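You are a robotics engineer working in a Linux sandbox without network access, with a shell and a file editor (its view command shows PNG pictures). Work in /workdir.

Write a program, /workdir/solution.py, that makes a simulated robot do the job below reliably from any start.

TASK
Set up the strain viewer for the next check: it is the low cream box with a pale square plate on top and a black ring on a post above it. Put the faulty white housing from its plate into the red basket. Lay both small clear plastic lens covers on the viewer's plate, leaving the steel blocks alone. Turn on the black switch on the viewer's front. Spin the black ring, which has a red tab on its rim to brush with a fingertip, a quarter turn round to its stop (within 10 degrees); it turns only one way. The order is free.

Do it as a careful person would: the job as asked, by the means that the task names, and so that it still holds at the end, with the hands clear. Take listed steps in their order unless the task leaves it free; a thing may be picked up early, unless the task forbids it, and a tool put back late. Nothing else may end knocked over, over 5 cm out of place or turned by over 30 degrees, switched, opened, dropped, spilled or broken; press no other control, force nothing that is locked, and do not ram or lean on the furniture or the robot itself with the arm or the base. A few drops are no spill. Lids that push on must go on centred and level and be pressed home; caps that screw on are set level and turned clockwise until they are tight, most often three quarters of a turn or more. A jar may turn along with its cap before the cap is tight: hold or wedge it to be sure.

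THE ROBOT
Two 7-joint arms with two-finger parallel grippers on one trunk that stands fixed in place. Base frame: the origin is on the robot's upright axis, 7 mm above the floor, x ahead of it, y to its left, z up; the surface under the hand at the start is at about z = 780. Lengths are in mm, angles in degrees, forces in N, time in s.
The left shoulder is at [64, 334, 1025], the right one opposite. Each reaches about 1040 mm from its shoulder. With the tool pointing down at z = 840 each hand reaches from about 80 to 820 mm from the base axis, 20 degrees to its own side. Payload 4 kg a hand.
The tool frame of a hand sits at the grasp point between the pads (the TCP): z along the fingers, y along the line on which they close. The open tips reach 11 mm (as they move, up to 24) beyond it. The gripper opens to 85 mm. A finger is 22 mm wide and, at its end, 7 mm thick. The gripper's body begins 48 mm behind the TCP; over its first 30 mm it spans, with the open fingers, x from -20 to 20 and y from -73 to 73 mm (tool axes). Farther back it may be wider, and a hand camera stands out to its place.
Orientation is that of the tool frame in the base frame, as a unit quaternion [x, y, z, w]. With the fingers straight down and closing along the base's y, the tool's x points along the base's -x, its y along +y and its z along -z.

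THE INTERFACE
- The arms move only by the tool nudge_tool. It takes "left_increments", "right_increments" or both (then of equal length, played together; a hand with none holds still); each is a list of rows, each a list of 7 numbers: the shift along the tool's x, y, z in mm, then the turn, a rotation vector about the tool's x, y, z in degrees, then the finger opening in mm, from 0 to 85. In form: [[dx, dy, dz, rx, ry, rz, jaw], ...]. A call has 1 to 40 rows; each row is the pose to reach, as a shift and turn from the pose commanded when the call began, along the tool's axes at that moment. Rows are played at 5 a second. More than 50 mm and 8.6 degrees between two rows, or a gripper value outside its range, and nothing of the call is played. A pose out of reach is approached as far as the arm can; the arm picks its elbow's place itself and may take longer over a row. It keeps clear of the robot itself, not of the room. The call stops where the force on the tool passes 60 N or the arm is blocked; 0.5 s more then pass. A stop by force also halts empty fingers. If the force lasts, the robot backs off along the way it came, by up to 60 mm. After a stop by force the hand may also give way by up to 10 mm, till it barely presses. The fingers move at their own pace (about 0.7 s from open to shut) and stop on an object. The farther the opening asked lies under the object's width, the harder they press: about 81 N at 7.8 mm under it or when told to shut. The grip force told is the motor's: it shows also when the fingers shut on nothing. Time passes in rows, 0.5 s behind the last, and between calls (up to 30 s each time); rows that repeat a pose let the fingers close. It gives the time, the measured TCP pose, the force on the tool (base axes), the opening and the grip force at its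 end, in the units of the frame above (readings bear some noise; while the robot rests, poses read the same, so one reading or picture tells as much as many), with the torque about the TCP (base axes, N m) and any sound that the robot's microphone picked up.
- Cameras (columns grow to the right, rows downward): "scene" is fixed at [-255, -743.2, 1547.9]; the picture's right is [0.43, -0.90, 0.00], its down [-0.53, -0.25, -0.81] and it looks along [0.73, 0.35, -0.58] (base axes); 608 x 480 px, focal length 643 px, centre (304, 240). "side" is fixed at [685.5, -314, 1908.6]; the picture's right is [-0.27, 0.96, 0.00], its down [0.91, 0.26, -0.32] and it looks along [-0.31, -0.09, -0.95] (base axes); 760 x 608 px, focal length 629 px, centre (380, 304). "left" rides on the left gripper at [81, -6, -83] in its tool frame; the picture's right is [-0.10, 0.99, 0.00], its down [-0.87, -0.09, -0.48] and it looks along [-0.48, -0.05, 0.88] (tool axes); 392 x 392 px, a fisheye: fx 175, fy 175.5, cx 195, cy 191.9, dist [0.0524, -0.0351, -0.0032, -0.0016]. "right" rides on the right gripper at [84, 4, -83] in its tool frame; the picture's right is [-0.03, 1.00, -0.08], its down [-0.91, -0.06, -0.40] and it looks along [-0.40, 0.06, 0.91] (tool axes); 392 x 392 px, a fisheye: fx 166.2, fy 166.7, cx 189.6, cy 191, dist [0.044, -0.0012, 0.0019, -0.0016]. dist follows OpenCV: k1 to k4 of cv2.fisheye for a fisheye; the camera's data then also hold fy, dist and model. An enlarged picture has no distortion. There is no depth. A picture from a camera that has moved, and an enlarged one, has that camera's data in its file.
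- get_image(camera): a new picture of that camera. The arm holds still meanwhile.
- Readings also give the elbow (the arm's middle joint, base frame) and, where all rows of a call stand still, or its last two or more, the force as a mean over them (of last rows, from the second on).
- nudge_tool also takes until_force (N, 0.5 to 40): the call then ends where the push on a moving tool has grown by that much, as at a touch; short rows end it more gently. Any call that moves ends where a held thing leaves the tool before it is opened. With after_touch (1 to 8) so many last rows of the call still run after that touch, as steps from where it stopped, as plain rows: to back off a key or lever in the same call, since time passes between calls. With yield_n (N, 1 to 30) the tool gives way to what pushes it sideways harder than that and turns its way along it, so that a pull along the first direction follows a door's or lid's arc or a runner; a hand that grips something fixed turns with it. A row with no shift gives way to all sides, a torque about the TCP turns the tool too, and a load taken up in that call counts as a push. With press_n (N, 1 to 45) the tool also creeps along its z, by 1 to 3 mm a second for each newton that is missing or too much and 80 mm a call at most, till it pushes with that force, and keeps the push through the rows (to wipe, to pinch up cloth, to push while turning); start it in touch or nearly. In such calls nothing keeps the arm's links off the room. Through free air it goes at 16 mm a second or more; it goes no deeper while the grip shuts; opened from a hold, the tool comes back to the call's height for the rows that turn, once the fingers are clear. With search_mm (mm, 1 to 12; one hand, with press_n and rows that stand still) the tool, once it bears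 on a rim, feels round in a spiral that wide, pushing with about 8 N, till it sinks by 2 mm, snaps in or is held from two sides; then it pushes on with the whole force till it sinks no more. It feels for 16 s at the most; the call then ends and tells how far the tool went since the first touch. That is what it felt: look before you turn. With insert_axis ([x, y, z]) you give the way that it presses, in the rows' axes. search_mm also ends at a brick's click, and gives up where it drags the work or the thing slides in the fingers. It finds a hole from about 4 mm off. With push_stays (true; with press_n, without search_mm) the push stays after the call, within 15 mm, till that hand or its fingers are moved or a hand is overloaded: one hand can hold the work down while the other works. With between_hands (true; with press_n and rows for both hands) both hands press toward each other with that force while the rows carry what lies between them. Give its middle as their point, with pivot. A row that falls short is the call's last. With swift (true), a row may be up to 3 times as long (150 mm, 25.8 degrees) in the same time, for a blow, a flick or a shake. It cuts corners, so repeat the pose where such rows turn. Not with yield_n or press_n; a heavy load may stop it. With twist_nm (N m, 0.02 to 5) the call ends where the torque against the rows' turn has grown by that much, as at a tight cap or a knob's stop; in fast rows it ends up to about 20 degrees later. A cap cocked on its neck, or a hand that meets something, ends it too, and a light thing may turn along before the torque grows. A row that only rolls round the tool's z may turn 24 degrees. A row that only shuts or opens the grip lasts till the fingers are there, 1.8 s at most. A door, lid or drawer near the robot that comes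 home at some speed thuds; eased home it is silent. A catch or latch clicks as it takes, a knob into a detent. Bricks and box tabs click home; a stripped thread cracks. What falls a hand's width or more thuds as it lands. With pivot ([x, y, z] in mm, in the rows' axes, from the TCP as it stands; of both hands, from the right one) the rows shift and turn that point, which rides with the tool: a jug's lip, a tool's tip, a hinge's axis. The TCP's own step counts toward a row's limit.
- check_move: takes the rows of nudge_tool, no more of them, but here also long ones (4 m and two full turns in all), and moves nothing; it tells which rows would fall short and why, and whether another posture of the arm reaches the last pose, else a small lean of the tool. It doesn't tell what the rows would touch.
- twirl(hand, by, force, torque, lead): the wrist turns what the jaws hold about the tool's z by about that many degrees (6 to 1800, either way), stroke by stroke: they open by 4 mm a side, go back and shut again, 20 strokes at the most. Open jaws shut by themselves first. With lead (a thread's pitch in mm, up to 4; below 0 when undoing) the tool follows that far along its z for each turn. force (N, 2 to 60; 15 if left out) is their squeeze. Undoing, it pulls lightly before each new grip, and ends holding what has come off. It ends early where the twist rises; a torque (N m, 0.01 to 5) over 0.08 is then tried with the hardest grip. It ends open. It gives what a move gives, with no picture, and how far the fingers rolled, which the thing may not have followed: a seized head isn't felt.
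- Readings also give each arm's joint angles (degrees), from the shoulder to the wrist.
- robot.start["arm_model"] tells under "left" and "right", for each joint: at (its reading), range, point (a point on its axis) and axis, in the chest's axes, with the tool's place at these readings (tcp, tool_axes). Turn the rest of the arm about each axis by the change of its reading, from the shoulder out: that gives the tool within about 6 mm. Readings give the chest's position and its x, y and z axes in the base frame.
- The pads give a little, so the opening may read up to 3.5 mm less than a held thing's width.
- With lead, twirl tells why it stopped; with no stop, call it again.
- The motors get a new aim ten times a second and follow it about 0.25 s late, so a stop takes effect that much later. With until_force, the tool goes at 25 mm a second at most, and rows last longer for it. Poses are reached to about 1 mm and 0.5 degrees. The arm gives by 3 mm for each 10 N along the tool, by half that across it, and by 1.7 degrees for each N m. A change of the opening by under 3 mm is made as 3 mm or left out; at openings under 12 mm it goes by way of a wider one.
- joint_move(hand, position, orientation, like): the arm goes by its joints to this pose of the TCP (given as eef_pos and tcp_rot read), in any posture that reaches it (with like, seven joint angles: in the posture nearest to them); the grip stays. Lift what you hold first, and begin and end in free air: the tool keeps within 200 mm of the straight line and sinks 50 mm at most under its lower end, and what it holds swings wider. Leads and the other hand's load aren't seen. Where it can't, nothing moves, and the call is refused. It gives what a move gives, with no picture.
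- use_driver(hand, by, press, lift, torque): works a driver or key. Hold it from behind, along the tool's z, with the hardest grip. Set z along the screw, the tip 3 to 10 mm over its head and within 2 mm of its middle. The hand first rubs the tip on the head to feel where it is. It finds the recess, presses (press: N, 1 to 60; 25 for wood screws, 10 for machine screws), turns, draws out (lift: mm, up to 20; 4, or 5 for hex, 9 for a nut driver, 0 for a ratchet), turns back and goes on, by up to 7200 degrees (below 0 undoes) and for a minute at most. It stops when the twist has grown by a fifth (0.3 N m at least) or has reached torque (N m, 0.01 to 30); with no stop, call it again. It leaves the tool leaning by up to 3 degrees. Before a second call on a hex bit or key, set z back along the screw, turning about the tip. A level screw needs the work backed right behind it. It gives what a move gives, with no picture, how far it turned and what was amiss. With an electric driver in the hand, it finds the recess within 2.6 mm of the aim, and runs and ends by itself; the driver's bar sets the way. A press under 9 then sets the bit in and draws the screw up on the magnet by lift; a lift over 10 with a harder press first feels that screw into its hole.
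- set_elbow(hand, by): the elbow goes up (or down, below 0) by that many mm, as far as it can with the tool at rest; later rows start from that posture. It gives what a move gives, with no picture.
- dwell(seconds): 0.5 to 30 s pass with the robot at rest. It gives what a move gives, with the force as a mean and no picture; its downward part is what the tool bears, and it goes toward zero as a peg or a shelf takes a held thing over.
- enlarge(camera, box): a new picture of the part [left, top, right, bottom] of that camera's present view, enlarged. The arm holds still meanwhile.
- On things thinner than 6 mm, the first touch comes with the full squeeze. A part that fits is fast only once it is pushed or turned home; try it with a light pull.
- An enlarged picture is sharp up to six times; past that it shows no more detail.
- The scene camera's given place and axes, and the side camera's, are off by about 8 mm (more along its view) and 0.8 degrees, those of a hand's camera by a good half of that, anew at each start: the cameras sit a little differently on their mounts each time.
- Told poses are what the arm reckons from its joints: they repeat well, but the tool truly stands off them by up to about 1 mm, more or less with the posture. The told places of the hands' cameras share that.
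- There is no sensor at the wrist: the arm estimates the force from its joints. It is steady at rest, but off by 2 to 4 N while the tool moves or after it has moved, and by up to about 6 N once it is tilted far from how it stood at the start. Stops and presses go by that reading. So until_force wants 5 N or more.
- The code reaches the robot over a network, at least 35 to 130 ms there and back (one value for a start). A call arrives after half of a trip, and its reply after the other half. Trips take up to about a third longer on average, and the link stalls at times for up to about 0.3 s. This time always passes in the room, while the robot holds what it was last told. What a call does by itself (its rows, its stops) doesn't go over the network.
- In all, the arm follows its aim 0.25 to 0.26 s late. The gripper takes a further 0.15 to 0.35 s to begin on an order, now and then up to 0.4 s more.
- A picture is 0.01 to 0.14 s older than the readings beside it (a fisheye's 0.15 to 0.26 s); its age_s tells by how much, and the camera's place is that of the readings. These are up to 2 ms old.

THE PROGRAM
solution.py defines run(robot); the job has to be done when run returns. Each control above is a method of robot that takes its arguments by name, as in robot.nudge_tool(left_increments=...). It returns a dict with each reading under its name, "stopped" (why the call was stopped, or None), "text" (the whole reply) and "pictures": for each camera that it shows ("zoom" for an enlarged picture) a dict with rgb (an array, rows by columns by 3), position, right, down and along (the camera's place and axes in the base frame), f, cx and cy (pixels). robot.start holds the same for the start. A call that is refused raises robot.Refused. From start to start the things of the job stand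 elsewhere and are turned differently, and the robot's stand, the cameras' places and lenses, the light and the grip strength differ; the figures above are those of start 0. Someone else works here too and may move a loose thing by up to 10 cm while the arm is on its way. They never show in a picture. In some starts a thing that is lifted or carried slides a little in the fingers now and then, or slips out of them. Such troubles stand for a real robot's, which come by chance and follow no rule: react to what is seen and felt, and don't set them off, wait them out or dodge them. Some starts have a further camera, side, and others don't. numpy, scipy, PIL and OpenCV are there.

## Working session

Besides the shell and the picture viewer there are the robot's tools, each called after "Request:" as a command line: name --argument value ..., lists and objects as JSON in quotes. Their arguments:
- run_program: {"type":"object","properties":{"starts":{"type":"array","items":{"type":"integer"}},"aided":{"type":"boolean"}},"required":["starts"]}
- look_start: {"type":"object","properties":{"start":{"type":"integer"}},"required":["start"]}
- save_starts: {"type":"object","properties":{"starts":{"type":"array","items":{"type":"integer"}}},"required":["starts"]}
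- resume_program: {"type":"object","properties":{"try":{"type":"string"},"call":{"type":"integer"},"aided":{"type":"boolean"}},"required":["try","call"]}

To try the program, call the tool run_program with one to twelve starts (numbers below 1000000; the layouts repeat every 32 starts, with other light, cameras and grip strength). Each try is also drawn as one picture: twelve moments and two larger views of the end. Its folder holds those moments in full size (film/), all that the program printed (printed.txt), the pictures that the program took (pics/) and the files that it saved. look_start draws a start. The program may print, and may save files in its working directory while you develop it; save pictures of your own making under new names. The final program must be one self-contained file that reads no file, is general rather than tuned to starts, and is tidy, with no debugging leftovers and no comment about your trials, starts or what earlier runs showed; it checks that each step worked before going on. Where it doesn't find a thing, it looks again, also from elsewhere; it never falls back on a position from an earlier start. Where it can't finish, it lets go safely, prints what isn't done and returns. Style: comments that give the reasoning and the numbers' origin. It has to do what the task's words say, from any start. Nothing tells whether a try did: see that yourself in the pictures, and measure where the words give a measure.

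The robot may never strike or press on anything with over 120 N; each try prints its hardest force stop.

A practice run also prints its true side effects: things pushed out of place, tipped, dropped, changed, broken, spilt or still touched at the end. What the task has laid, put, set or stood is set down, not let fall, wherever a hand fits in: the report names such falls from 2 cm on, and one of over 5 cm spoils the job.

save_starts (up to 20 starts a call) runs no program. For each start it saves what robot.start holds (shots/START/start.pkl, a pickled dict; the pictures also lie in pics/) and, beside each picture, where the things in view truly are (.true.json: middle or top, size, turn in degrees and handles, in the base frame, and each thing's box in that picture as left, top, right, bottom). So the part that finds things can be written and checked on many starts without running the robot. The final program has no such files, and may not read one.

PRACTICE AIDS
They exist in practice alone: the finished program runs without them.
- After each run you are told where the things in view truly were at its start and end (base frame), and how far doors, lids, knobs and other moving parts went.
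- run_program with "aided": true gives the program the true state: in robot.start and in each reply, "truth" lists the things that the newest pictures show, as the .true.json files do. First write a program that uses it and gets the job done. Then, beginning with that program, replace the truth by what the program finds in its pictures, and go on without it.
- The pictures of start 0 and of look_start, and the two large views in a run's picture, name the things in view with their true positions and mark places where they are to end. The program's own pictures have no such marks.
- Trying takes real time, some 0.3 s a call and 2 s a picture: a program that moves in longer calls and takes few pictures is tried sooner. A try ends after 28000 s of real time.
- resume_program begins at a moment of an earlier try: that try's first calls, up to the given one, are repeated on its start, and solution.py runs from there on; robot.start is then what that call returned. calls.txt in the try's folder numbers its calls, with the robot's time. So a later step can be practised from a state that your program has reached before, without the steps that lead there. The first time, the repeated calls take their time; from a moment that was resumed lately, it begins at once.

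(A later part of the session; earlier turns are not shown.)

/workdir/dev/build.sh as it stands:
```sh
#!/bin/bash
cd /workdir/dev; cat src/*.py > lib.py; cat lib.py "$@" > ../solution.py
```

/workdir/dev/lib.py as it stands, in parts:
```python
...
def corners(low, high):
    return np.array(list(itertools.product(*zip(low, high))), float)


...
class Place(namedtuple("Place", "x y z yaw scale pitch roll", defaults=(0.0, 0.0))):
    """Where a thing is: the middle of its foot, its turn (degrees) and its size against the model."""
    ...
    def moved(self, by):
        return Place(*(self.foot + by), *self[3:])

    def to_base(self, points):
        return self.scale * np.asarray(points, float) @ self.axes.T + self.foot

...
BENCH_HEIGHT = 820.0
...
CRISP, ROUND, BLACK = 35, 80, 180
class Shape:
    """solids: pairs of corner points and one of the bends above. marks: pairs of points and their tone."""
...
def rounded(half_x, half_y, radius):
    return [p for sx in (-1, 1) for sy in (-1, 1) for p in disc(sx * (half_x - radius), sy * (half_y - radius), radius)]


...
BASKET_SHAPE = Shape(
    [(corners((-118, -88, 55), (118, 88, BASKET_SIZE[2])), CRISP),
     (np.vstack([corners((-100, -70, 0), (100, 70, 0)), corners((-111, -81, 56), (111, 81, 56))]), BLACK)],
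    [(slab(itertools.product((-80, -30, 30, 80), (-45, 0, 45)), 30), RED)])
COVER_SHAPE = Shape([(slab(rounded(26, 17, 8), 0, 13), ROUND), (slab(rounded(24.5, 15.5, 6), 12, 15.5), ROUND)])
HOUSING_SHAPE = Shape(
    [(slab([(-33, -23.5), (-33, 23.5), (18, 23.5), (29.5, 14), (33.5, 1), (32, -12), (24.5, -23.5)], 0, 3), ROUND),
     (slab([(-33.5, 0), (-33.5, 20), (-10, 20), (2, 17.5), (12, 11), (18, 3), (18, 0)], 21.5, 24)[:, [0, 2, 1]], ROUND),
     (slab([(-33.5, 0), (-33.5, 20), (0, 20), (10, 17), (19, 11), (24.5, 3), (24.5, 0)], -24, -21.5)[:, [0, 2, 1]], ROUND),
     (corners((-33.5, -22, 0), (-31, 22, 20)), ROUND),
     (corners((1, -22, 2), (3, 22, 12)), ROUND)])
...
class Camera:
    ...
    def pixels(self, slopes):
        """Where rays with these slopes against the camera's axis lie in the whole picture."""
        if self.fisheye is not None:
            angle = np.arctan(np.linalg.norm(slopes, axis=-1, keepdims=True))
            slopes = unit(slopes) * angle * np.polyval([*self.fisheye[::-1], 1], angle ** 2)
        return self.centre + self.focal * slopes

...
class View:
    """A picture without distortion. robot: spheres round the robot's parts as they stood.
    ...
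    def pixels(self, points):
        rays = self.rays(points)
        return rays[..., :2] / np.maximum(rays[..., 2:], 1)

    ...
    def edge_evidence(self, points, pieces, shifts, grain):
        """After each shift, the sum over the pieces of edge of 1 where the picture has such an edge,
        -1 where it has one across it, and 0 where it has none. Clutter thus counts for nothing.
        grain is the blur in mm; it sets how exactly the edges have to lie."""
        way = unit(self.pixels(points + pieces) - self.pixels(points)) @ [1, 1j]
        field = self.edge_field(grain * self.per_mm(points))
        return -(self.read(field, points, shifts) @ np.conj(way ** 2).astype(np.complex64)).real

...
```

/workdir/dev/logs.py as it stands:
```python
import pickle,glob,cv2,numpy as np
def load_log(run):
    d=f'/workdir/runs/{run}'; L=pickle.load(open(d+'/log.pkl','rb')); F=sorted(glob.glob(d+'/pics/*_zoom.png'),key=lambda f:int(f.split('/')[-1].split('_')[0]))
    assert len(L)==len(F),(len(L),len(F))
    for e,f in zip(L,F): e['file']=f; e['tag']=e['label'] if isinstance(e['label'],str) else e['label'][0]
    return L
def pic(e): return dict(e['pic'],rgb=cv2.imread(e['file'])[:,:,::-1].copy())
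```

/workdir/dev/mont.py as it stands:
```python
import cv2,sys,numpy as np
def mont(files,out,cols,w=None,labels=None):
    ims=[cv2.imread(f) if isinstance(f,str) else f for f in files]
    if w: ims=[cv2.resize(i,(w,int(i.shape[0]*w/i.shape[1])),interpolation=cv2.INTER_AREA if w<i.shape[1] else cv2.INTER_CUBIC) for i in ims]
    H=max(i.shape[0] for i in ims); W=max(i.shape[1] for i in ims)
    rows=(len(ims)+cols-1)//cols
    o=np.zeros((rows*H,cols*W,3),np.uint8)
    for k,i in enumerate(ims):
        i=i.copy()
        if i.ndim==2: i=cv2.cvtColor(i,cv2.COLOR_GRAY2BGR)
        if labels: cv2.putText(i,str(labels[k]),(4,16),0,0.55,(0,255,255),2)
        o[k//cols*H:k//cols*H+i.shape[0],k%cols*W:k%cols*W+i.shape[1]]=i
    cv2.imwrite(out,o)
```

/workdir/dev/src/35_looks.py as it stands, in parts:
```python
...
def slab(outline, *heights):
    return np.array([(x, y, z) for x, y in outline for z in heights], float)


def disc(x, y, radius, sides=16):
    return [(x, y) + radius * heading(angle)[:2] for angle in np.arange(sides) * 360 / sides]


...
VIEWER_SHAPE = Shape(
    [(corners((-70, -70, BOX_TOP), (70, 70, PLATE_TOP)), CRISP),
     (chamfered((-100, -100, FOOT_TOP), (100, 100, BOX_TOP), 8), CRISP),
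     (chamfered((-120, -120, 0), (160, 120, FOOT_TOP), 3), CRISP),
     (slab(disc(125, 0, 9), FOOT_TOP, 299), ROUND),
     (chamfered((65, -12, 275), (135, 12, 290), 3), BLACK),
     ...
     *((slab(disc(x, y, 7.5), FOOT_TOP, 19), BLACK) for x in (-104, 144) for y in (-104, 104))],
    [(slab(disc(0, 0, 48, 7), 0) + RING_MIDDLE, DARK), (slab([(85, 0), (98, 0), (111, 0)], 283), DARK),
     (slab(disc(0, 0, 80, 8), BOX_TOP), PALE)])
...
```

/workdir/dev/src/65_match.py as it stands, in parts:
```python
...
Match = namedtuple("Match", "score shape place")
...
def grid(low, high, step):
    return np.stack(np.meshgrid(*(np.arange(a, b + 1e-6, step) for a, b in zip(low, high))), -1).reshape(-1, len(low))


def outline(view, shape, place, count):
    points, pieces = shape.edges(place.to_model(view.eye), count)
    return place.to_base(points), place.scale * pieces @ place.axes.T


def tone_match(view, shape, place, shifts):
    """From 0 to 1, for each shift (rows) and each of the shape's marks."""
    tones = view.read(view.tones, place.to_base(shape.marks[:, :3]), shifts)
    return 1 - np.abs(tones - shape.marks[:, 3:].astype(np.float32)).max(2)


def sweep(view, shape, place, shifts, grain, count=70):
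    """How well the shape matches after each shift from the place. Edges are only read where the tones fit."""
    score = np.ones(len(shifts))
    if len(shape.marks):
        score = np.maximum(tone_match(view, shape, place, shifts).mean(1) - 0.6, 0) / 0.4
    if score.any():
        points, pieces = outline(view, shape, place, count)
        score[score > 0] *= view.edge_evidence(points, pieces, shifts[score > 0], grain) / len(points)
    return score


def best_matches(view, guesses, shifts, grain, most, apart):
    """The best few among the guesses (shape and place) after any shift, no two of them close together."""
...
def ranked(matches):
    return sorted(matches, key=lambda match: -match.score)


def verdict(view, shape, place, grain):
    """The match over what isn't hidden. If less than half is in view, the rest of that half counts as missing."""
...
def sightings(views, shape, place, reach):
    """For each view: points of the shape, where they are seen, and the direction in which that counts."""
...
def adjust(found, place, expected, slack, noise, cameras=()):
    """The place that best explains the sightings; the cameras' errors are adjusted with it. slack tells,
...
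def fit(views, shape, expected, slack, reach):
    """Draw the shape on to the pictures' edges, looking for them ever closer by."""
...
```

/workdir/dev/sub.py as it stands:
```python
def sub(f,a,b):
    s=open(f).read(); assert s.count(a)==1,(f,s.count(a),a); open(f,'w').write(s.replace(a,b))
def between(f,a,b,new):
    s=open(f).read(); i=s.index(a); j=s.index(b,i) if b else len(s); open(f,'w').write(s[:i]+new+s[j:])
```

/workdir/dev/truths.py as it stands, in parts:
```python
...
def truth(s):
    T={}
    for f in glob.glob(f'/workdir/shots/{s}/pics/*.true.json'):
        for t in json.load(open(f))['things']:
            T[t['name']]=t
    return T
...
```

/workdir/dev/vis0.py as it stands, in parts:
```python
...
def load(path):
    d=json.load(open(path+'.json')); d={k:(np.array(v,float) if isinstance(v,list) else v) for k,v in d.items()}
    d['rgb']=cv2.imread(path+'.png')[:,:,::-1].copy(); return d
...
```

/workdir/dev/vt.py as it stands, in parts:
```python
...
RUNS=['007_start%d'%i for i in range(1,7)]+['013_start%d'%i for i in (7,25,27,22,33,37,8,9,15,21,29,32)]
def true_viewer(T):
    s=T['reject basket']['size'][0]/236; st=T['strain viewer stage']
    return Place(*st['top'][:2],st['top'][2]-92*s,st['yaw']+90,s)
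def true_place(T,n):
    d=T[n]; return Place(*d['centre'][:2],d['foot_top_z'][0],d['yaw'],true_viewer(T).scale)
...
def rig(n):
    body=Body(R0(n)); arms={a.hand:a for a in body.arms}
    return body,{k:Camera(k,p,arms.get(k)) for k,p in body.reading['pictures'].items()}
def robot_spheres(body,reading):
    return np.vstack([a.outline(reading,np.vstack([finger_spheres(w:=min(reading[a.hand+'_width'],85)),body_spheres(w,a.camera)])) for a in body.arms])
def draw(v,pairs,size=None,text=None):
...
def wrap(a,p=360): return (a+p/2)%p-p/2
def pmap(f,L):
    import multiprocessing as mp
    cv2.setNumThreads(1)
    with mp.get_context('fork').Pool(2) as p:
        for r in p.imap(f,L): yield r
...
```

View /workdir/dev/m1.png

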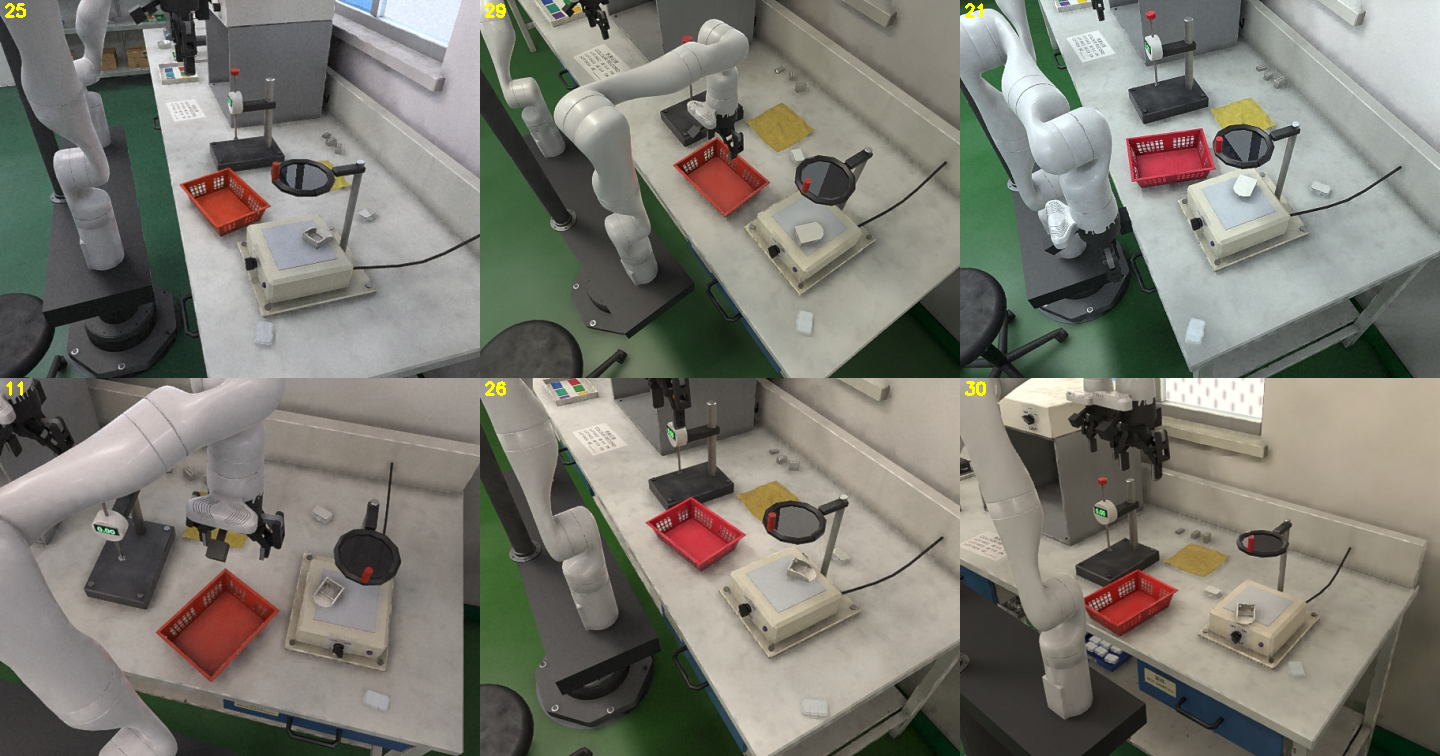

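```bash
cd /workdir/dev; python3 - <<'E'
from sub import *
sub('src/35_looks.py','slab(disc(0, 0, 48, 7), 0)','slab(disc(0, 0, 56, 7), 0)')
sub('src/65_match.py','''        score = np.maximum(tone_match(view, shape, place, shifts).mean(1) - 0.6, 0) / 0.4
''','''        score = tone_match(view, shape, place, shifts).mean(1)
        score = (score > 0.65) * score ** 2
''')
open('src/65_match.py','a').write('''def viewer_matches(view, middles, step):
    """Sweep squares of 300 mm in steps of so many mm and degrees. The bench is the higher the larger the
    workplace is. Since the box is square, each quarter turn gets a match of its own."""
    matches, shifts = [], grid((-150, -150, 0), (150, 150, 0), step)
    for scale, (x, y) in itertools.product(np.linspace(0.925, 1.075, 60 // step), middles):
        place = Place(x, y, BENCH_HEIGHT * scale, 0, scale)
        likely = shifts[tone_match(view, VIEWER_SHAPE, place, shifts).mean(1) > 0.6]
        for quarter in range(0, 360, 90) if len(likely) else ():
            guesses = [(VIEWER_SHAPE, place._replace(yaw=quarter + yaw)) for yaw in range(0, 90, step)]
            matches += best_matches(view, guesses, likely, 0.4 * step, 1, 50)
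    return ranked(matches)


def fit_viewer(views, guess):
    """The viewer as one camera sees it, that camera's error included."""
    place = fit(views, VIEWER_SHAPE, guess, (30, 30, 20, 5, 0.02, 1.5, 1.5), 6)
    return Match(np.mean([verdict(view, VIEWER_SHAPE, place, 0.8) for view in views]), VIEWER_SHAPE, place)


def align_viewer(views, place, doubt):
    """The same, from a place that may be off by doubt mm."""
    shifts, starts = grid([-doubt] * 3, [doubt] * 3, 5), []
    for turn in (-3, 0, 3):
        turned = place._replace(yaw=place.yaw + turn)
        starts.append(turned.moved(shifts[sum(sweep(view, VIEWER_SHAPE, turned, shifts, 2, 200) for view in views).argmax()]))
    return ranked(fit_viewer(views, start) for start in starts)[0]


''')
sub('src/65_match.py','''def sweep(view, shape, place, shifts, grain, count=70):
    """How well the shape matches after each shift from the place. Edges are only read where the tones fit."""
    score = np.ones(len(shifts))''','''def sweep(view, shape, place, shifts, grain):
    """How well the shape matches after each shift from the place. Edges are only read where the tones fit."""
    score = np.ones(len(shifts))''')
sub('src/65_match.py','outline(view, shape, place, count)\n        score[','outline(view, shape, place, 90)\n        score[')
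sub('src/65_match.py','''        starts.append(turned.moved(shifts[sum(sweep(view, VIEWER_SHAPE, turned, shifts, 2, 200) for view in views).argmax()]))''',
'''        evidence = sum(view.edge_evidence(*outline(view, VIEWER_SHAPE, turned, 200), shifts, 2) for view in views)
        starts.append(turned.moved(shifts[evidence.argmax()]))''')
E
cat > v2.py <<'E'
from vt import *
def one(run):
    n=int(run.split('start')[1]); body,cams=rig(n); L=load_log(run); tv=true_viewer(truth(n)); t0=time.time()
    v=View(cams['scene'],body.reading['pictures']['scene'],robot_spheres(body,body.reading))
    M=viewer_matches(v,[c for c in grid((-600,-900),(900,900),300) if 200<np.linalg.norm(c)<1150],10)
    m=ranked(fit_viewer([v],g.place) for g in viewer_matches(v,[M[0].place[:2]],5)[:8])[0]
    place=rough=m.place._replace(pitch=0,roll=0); out=f'{run} {m.score:.2f} |'; found=[]; doubt=70; used=[]; allv=[]; ims=[]
    for e in [e for e in L if e['tag']=='viewer']:
        c=cams[e['cam']]
        if c.arm is None and c in used: continue
        v=View(c,pic(e),robot_spheres(body,e['reading']))
        m=align_viewer([v],place,doubt if c.arm else 70); out+=f" {e['cam'][0]}{m.score:.2f}"; ims.append(draw(v,[(m.shape,m.place)],380,f'{n} {m.score:.2f}'))
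        if m.score<.3: continue
        found+=sightings([v],VIEWER_SHAPE,m.place,1.5); used+=[c]*(c not in used); allv.append(v)
        for noise in (30,8,2,1,.5): place=adjust(found,place,rough,(40,40,20,3,.02,0,0),noise,used)
        if c.arm: doubt=25; out+=f"({np.linalg.norm(place.foot-tv.foot):.0f})"
    res=[np.median(np.abs(((v.pixels(place.to_base(p))-u)*a).sum(1))) for v,p,u,a in found]
    out+=f" | {place.to_base([0,0,92])-tv.to_base([0,0,92])} {wrap(place.yaw-tv.yaw):.1f} {place.scale-tv.scale:.3f} res {np.array(res)} {used[0].error} {time.time()-t0:.0f}s"
    return run,out,place,{k:c.error for k,c in cams.items()},ims
C={};I=[]
for run,out,place,err,ims in pmap(one,RUNS): print(out); C[run]=(tuple(place),err); I+=ims
pickle.dump(C,open('calib.pkl','wb')); mont(I[24:40],'m1.png',4)
E
./build.sh aided.py; export OMP_NUM_THREADS=1 OPENBLAS_NUM_THREADS=1; sed -i 's/return run,out,place,/return run,out,tuple(place),/' v2.py; time python3 v2.py
```

```text
007_start1 0.54 | r0.61(7) s0.60 r0.45(4) r0.59(2) | [-0.94  1.55  0.33] 0.7 -0.004 res [0.23 0.15 1.48 0.42] [-4.56  0.17  3.67 -0.61 -0.19 -0.63] 6s
007_start2 0.57 | r0.59(4) s0.73 r0.60(1) r0.58(2) | [-0.05  0.33  1.01] -0.3 -0.008 res [0.51 0.15 0.36 0.51] [ 0.24  2.51  0.26 -0.1   0.07 -0.19] 8s
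007_start3 0.53 | r0.59(4) s0.57 r0.57(1) r0.63(1) | [-0.34 -0.18 -0.38] -0.1 0.002 res [0.33 0.21 0.37 0.26] [-2.17  0.09 -7.53 -0.08 -0.18 -0.47] 5s
007_start4 0.70 | r0.66(7) s0.70 r0.59(9) r0.59(2) | [-1.07  0.71  1.34] 0.4 -0.002 res [0.41 0.17 0.77 0.98] [ 0.17  7.21  1.17  0.05 -0.28  0.14] 7s
007_start5 0.54 | r0.68(11) s0.74 r0.61(3) r0.60(1) | [-0.57  0.04 -0.5 ] 0.2 0.006 res [0.45 0.13 0.68 0.36] [ 2.99  4.67  4.26 -0.26  0.05  0.31] 5s
007_start6 0.58 | r0.47(8) s0.76 r0.60(4) r0.64(2) | [ 0.16 -1.66 -0.56] 0.1 -0.001 res [0.32 0.15 0.76 0.3 ] [ 2.54 -2.26 -1.45  0.36  0.05  0.32] 8s
013_start7 0.45 | r0.62(9) s0.56 r0.66(2) r0.60(2) | [ 1.65  0.06 -1.16] 0.5 0.002 res [0.27 0.15 0.34 0.38] [-1.51 -1.04  2.94 -0.01  0.38 -0.2 ] 5s
013_start25 0.54 | r0.64(5) s0.61 r0.53(5) r0.56(1) | [-0.03 -0.24 -0.26] 0.0 0.005 res [0.6  0.17 0.52 0.72] [-2.93  1.3   5.21 -0.02  0.13 -0.1 ] 6s
013_start27 0.50 | l0.62(3) s0.55 l0.65(3) l0.60(2) | [-0.05  0.73 -1.02] 0.7 0.012 res [0.23 0.18 0.56 0.42] [ 1.86 -3.36  0.49 -0.21 -0.2   0.24] 5s
013_start22 0.52 | r0.41(7) s0.61 r0.48(4) r0.63(2) | [-1.9  -0.11 -0.29] 0.2 -0.004 res [0.94 0.16 1.87 0.2 ] [-4.86 -0.82 -4.99 -0.04 -0.29 -0.39] 7s
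013_start33 0.50 | r0.65(3) s0.62 r0.53(6) r0.65(1) | [-0.53  0.07  0.22] 0.4 0.001 res [0.26 0.2  1.5  0.45] [ 1.85  3.19 -0.9   0.1   0.19  0.18] 6s
013_start37 0.56 | r0.55(6) s0.67 r0.55(1) r0.53(2) | [-0.37 -0.91 -1.48] 0.2 0.006 res [0.45 0.15 0.75 0.46] [-0.65 -0.75  3.29  0.11 -0.09 -0.3 ] 6s
013_start8 0.58 | r0.65(6) s0.70 r0.63(0) r0.66(0) | [-0.06 -0.3   0.44] 0.4 0.001 res [0.18 0.19 0.71 0.37] [ 2.49  0.47  6.25 -0.11 -0.43 -0.47] 7s
013_start9 0.54 | r0.67(6) s0.65 r0.56(5) r0.68(2) | [1.16 1.35 0.55] 0.2 -0.003 res [0.41 0.13 1.75 1.13] [-2.38 -1.42  0.62 -0.11 -0.19 -0.24] 5s
013_start15 0.41 | r0.61(10) s0.57 r0.52(2) r0.42(1) | [0.25 0.19 0.64] -0.3 -0.002 res [0.42 0.24 0.95 0.64] [ 1.98 -2.13  2.49  0.38 -0.43 -0.02] 7s
013_start21 0.51 | r0.52(9) s0.55 r0.56(3) r0.66(2) | [-1.35 -0.34  0.63] -0.5 -0.000 res [0.32 0.19 2.77 0.79] [-2.57  2.29  5.25  0.14 -0.1   0.09] 5s
013_start29 0.55 | r0.58(13) s0.61 r0.53(10) r0.54(2) | [ 0.65  1.57 -0.74] -0.0 0.003 res [0.5  0.19 3.14 0.62] [ 2.1   5.73 -5.12 -0.23 -0.13 -0.07] 5s
013_start32 0.64 | r0.50(5) s0.65 r0.47(4) r0.49(0) | [-0.38 -0.01 -0.08] 0.4 -0.003 res [0.4  0.19 1.49 0.85] [-1.96 -0.06  1.36  0.03 -0.22 -0.47] 5s
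real	0m55.686s
user	1m45.291s
sys	0m2.469s
```

```bash
cd /workdir/dev; cat > v3.py <<'E'
"""refine the small things' models on close views"""
from vt import *
C=pickle.load(open('calib.pkl','rb'))
def views_of(name,tags,cond):
    out=[]
    for run in RUNS:
        n=int(run.split('start')[1]); body,cams=rig(n); L=load_log(run)
        for k,c in cams.items(): c.error=C[run][1][k]
        for tag in tags:
          for e in [e for e in L if e['label'][:2]==(tag,name) and (e['cam']=='scene')==('basket' in name) and cond(e['T'][name])][:1]:
            out.append((View(cams[e['cam']],pic(e),robot_spheres(body,e['reading']),[(VIEWER_SHAPE,Place(*C[run][0]))]),true_place(e['T'],name),n))
    return out
if __name__=='__main__':
  ims=[]
  for name,sh,tags,cond,k in (('sample lens cover',COVER_SHAPE,('near','confirm'),lambda d:d['tilt']<5,4),('dull lens cover',COVER_SHAPE,('near','confirm'),lambda d:d['tilt']<5,2),('faulty housing',HOUSING_SHAPE,('near','confirm'),lambda d:d['tilt']<5,4),('reject basket',BASKET_SHAPE,('far',),lambda d:1,2)):
    V=views_of(name,tags,cond); S=[]
    for i,(v,p,n) in enumerate(V):
        q=fit([v],sh,p,(8,8,1,8,0,1,1),4); s=verdict(v,sh,q,.35); S.append([s,*(q.foot-p.foot),q.yaw-p.yaw])
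        if 12<=i<12+k: ims.append(draw(v,[(sh,q)],500,f'{n} {s:.2f}'))
    S=np.array(S); print(name,np.sort(S[:,0]),S[:,1:].mean(0),S[:,1:].std(0),np.abs(S[:,1:]).max(0))
  mont([i[40:-40,40:-40] for i in ims],'m1.png',4)
E
export OMP_NUM_THREADS=1 OPENBLAS_NUM_THREADS=1; time python3 v3.py
```

```text
sample lens cover [0.3  0.34 0.35 0.36 0.36 0.36 0.37 0.39 0.39 0.39 0.39 0.39 0.39 0.4  0.41 0.41 0.42 0.44 0.44 0.45 0.45 0.46 0.46 0.47 0.48 0.48 0.49 0.49 0.49 0.5  0.5  0.51 0.54 0.55 0.57 0.6 ] [ 0.26 -0.53  0.03  0.04] [1.05 1.16 0.3  0.81] [3.09 3.53 0.7  3.41]
dull lens cover [0.38 0.43 0.46 0.46 0.46 0.46 0.47 0.47 0.48 0.48 0.49 0.51 0.51 0.52 0.53 0.53 0.54 0.55 0.56 0.56 0.57 0.57 0.57 0.58 0.59 0.59 0.6  0.61 0.61 0.61 0.62 0.63 0.63 0.63 0.65 0.69] [-0.08  0.08  0.04  0.08] [1.18 1.07 0.33 0.77] [2.61 3.13 1.07 2.65]
faulty housing [0.28 0.43 0.45 0.46 0.49 0.49 0.51 0.54 0.55 0.55 0.55 0.56 0.56 0.57 0.58 0.6  0.6  0.61 0.61 0.63 0.63 0.64 0.65 0.7 ] [-0.1   0.17 -0.1   0.  ] [0.87 0.95 0.33 0.56] [1.95 2.12 0.9  1.24]
reject basket [0.43 0.48 0.49 0.53 0.56 0.59 0.61 0.62 0.63 0.64 0.65 0.65 0.66 0.67 0.7  0.71 0.77 0.78] [-0.61 -0.24 -0.16  0.1 ] [1.14 1.22 0.45 0.39] [2.4  3.1  1.2  0.76]
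real	0m7.383s
user	0m6.911s
sys	0m0.254s
```

View /workdir/dev/m1.png

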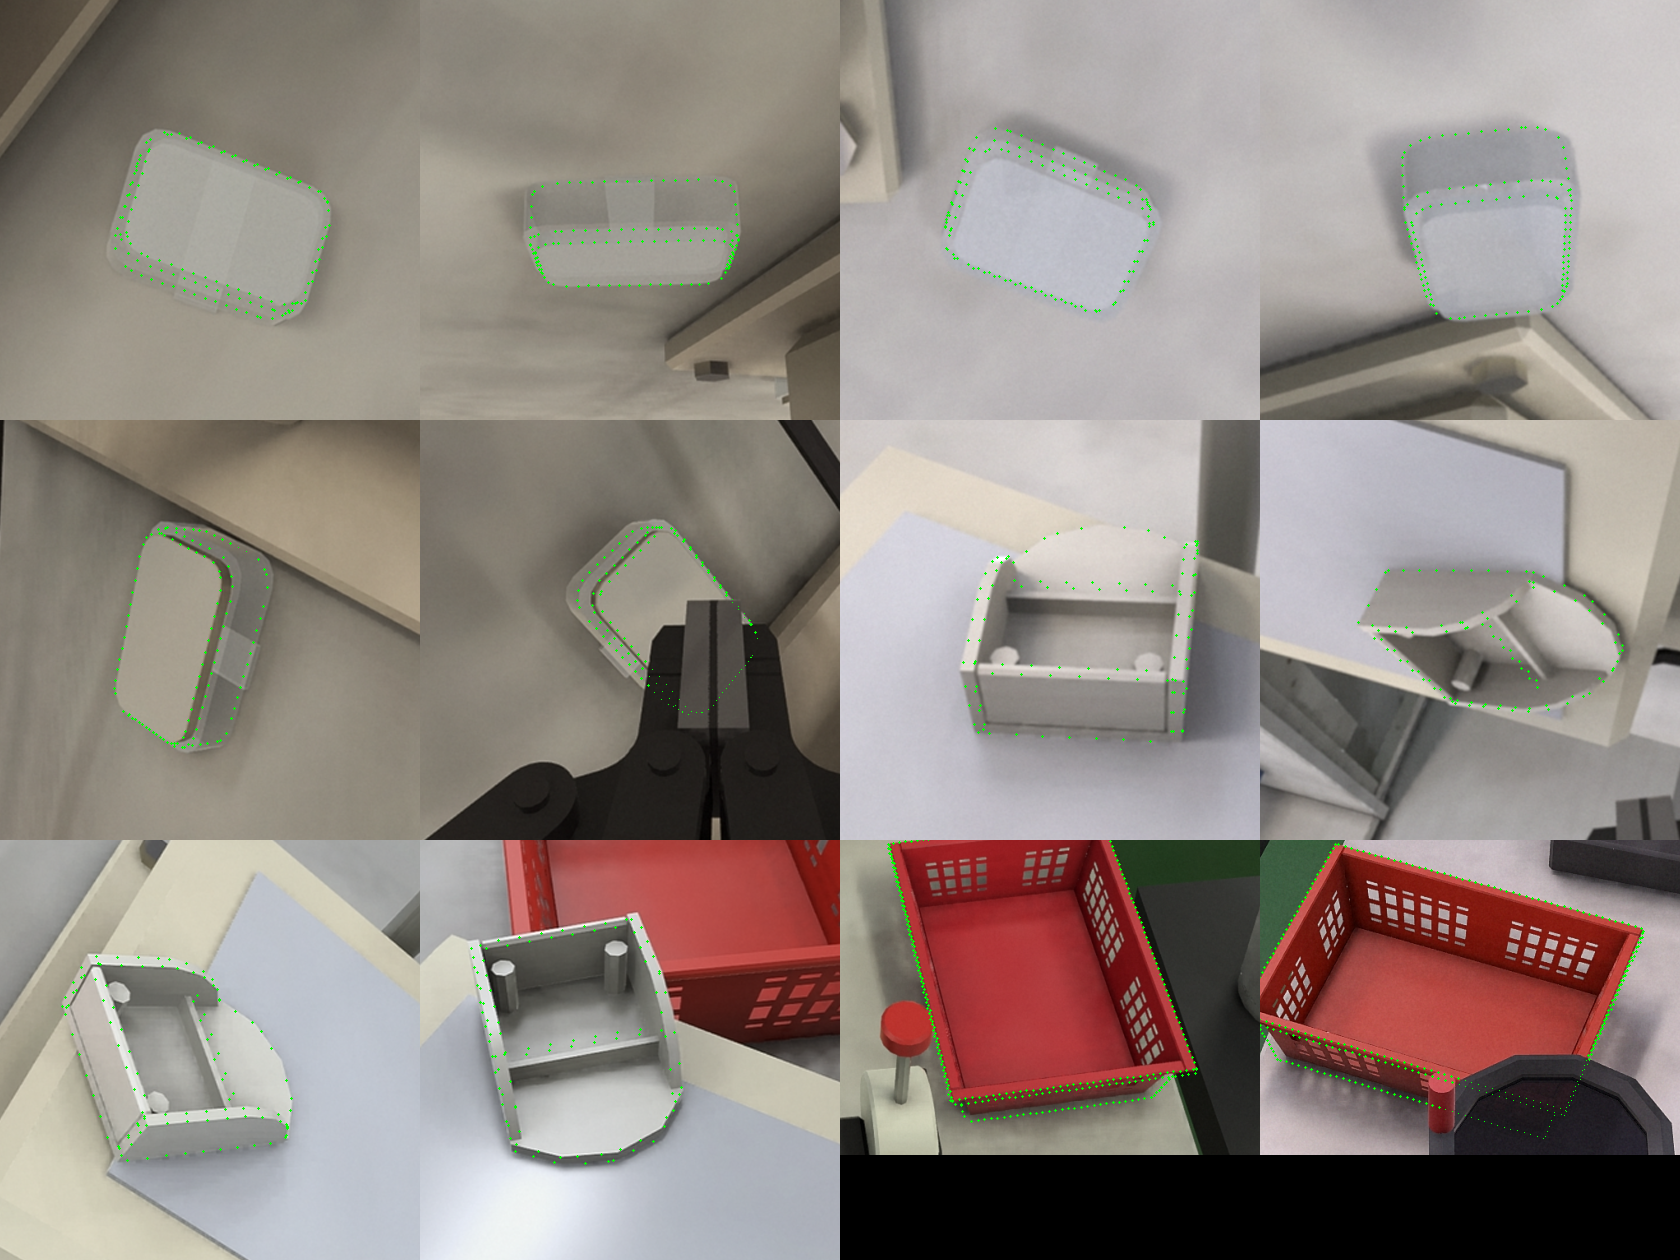

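```bash
cd /workdir/dev; cat > v4.py <<'E'
from v3 import *
def cover(g): return Shape([(np.vstack([slab(rounded(g.x0,g.y0,g.r0),0),slab(rounded(g.x1,g.y1,g.r0),g.h1)]),70),(slab(rounded(g.x2,g.y2,g.r2),g.h1-1,g.h2),ROUND)])
def housing(g): return Shape(
    [(slab([(g.e+.5,-g.w+.5),(g.e+.5,g.w-.5),(g.a,g.w-.5),(g.b,g.by),(g.c,g.cy),(g.d,g.dy),(g.f,-g.w+.5)],0,g.t),ROUND),
     (slab([(g.e,0),(g.e,g.h),(g.p0,g.h),(2,g.p1),(12,g.p2),(g.a,g.p3),(g.a,0)],g.w-g.k,g.w)[:,[0,2,1]],ROUND),
     (slab([(g.e,0),(g.e,g.h),(g.q0,g.h),(10,g.q1),(19,g.q2),(g.f,g.q3),(g.f,0)],-g.w,g.k-g.w)[:,[0,2,1]],ROUND),
     (corners((g.e,-g.w+.5,0),(g.e+g.k,g.w-.5,g.h)),ROUND),
     (corners((g.r0,-22,2),(g.r1,22,g.rh)),ROUND)])
def basket(g): return Shape([(corners((-g.x,-g.y,g.z0),(g.x,g.y,g.z1)),CRISP),(np.vstack([corners((-g.a,-g.b,0),(g.a,g.b,0)),corners((-g.c,-g.d,58),(g.c,g.d,58))]),BLACK)])
def one(k):
    flat=lambda d:d['tilt']<5
    if k==0: mk,P,V,gr=cover,dict(x0=26.3,y0=17.3,r0=7,x1=26,y1=17,h1=13,x2=24,y2=15,r2=6,h2=15.5),views_of('sample lens cover',('near','confirm'),flat)[:24]+views_of('dull lens cover',('near','confirm'),flat)[16:],.3
    if k==1: mk,P,V,gr=housing,dict(e=-33.5,w=24,a=18,b=29.5,by=14,c=33.5,cy=1,d=32,dy=-12,f=24.5,t=3,h=20,p0=-10,p1=17.5,p2=11,p3=3,q0=0,q1=17,q2=11,q3=3,k=2.5,r0=1,r1=3,rh=10),views_of('faulty housing',('near','confirm'),flat),.3
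    if k==2: mk,P,V,gr=basket,dict(x=118,y=88,z0=55,z1=61,a=97,b=67,c=111,d=81),views_of('reject basket',('far',),flat),.8
    S=lambda P:mk(type('g',(),P))
    for st in (1.2,.8,.6,.4,.3,.2):
        st*=gr/.3; sh=S(P); Q=[fit([v],sh,p,(8,8,.5,8,0,.5,.5),4) for v,p,n in V]
        def sc(P): sh=S(P); return np.mean([verdict(v,sh,q,gr) for (v,_,_),q in zip(V,Q)])
        best=sc(P)
        for key in P:
            for d in (st,-st):
                s=sc({**P,key:P[key]+d})
                if s>best+2e-4: best=s; P[key]=round(P[key]+d,1); break
        print(k,round(best,3),P,flush=True)
list(pmap(one,[1,0,2]))
E
export OMP_NUM_THREADS=1 OPENBLAS_NUM_THREADS=1; time python3 v4.py | sort -s -k1,1 | awk 'NR%6==1||NR%6==0'
```

```text
0 0.465 {'x0': 26.3, 'y0': 17.3, 'r0': 5.8, 'x1': 26, 'y1': 17, 'h1': 13, 'x2': 24, 'y2': 15, 'r2': 6, 'h2': 15.5}
0 0.623 {'x0': 26.6, 'y0': 17.7, 'r0': 5.9, 'x1': 26.9, 'y1': 17.9, 'h1': 12.5, 'x2': 24, 'y2': 15, 'r2': 6.2, 'h2': 16.2}
1 0.546 {'e': -33.5, 'w': 24, 'a': 16.8, 'b': 29.5, 'by': 15.2, 'c': 33.5, 'cy': 1, 'd': 32, 'dy': -12, 'f': 24.5, 't': 3, 'h': 20, 'p0': -10, 'p1': 17.5, 'p2': 9.8, 'p3': 1.8, 'q0': 0, 'q1': 17, 'q2': 11, 'q3': 3, 'k': 2.5, 'r0': 1, 'r1': 3, 'rh': 10}
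1 0.649 {'e': -33.5, 'w': 24, 'a': 18.3, 'b': 29.3, 'by': 14.7, 'c': 33.9, 'cy': 2.4, 'd': 32.3, 'dy': -12.6, 'f': 23.7, 't': 3, 'h': 20, 'p0': -10, 'p1': 17.5, 'p2': 10.9, 'p3': 1.9, 'q0': -0.4, 'q1': 17, 'q2': 11, 'q3': 3.8, 'k': 3.1, 'r0': 1, 'r1': 3, 'rh': 9.6}
2 0.73 {'x': 118, 'y': 88, 'z0': 58.2, 'z1': 61, 'a': 93.8, 'b': 63.8, 'c': 111, 'd': 81}
2 0.854 {'x': 118, 'y': 88, 'z0': 60.3, 'z1': 61, 'a': 91.2, 'b': 65.4, 'c': 111, 'd': 81}
real	0m19.530s
user	0m33.186s
sys	0m0.399s
```

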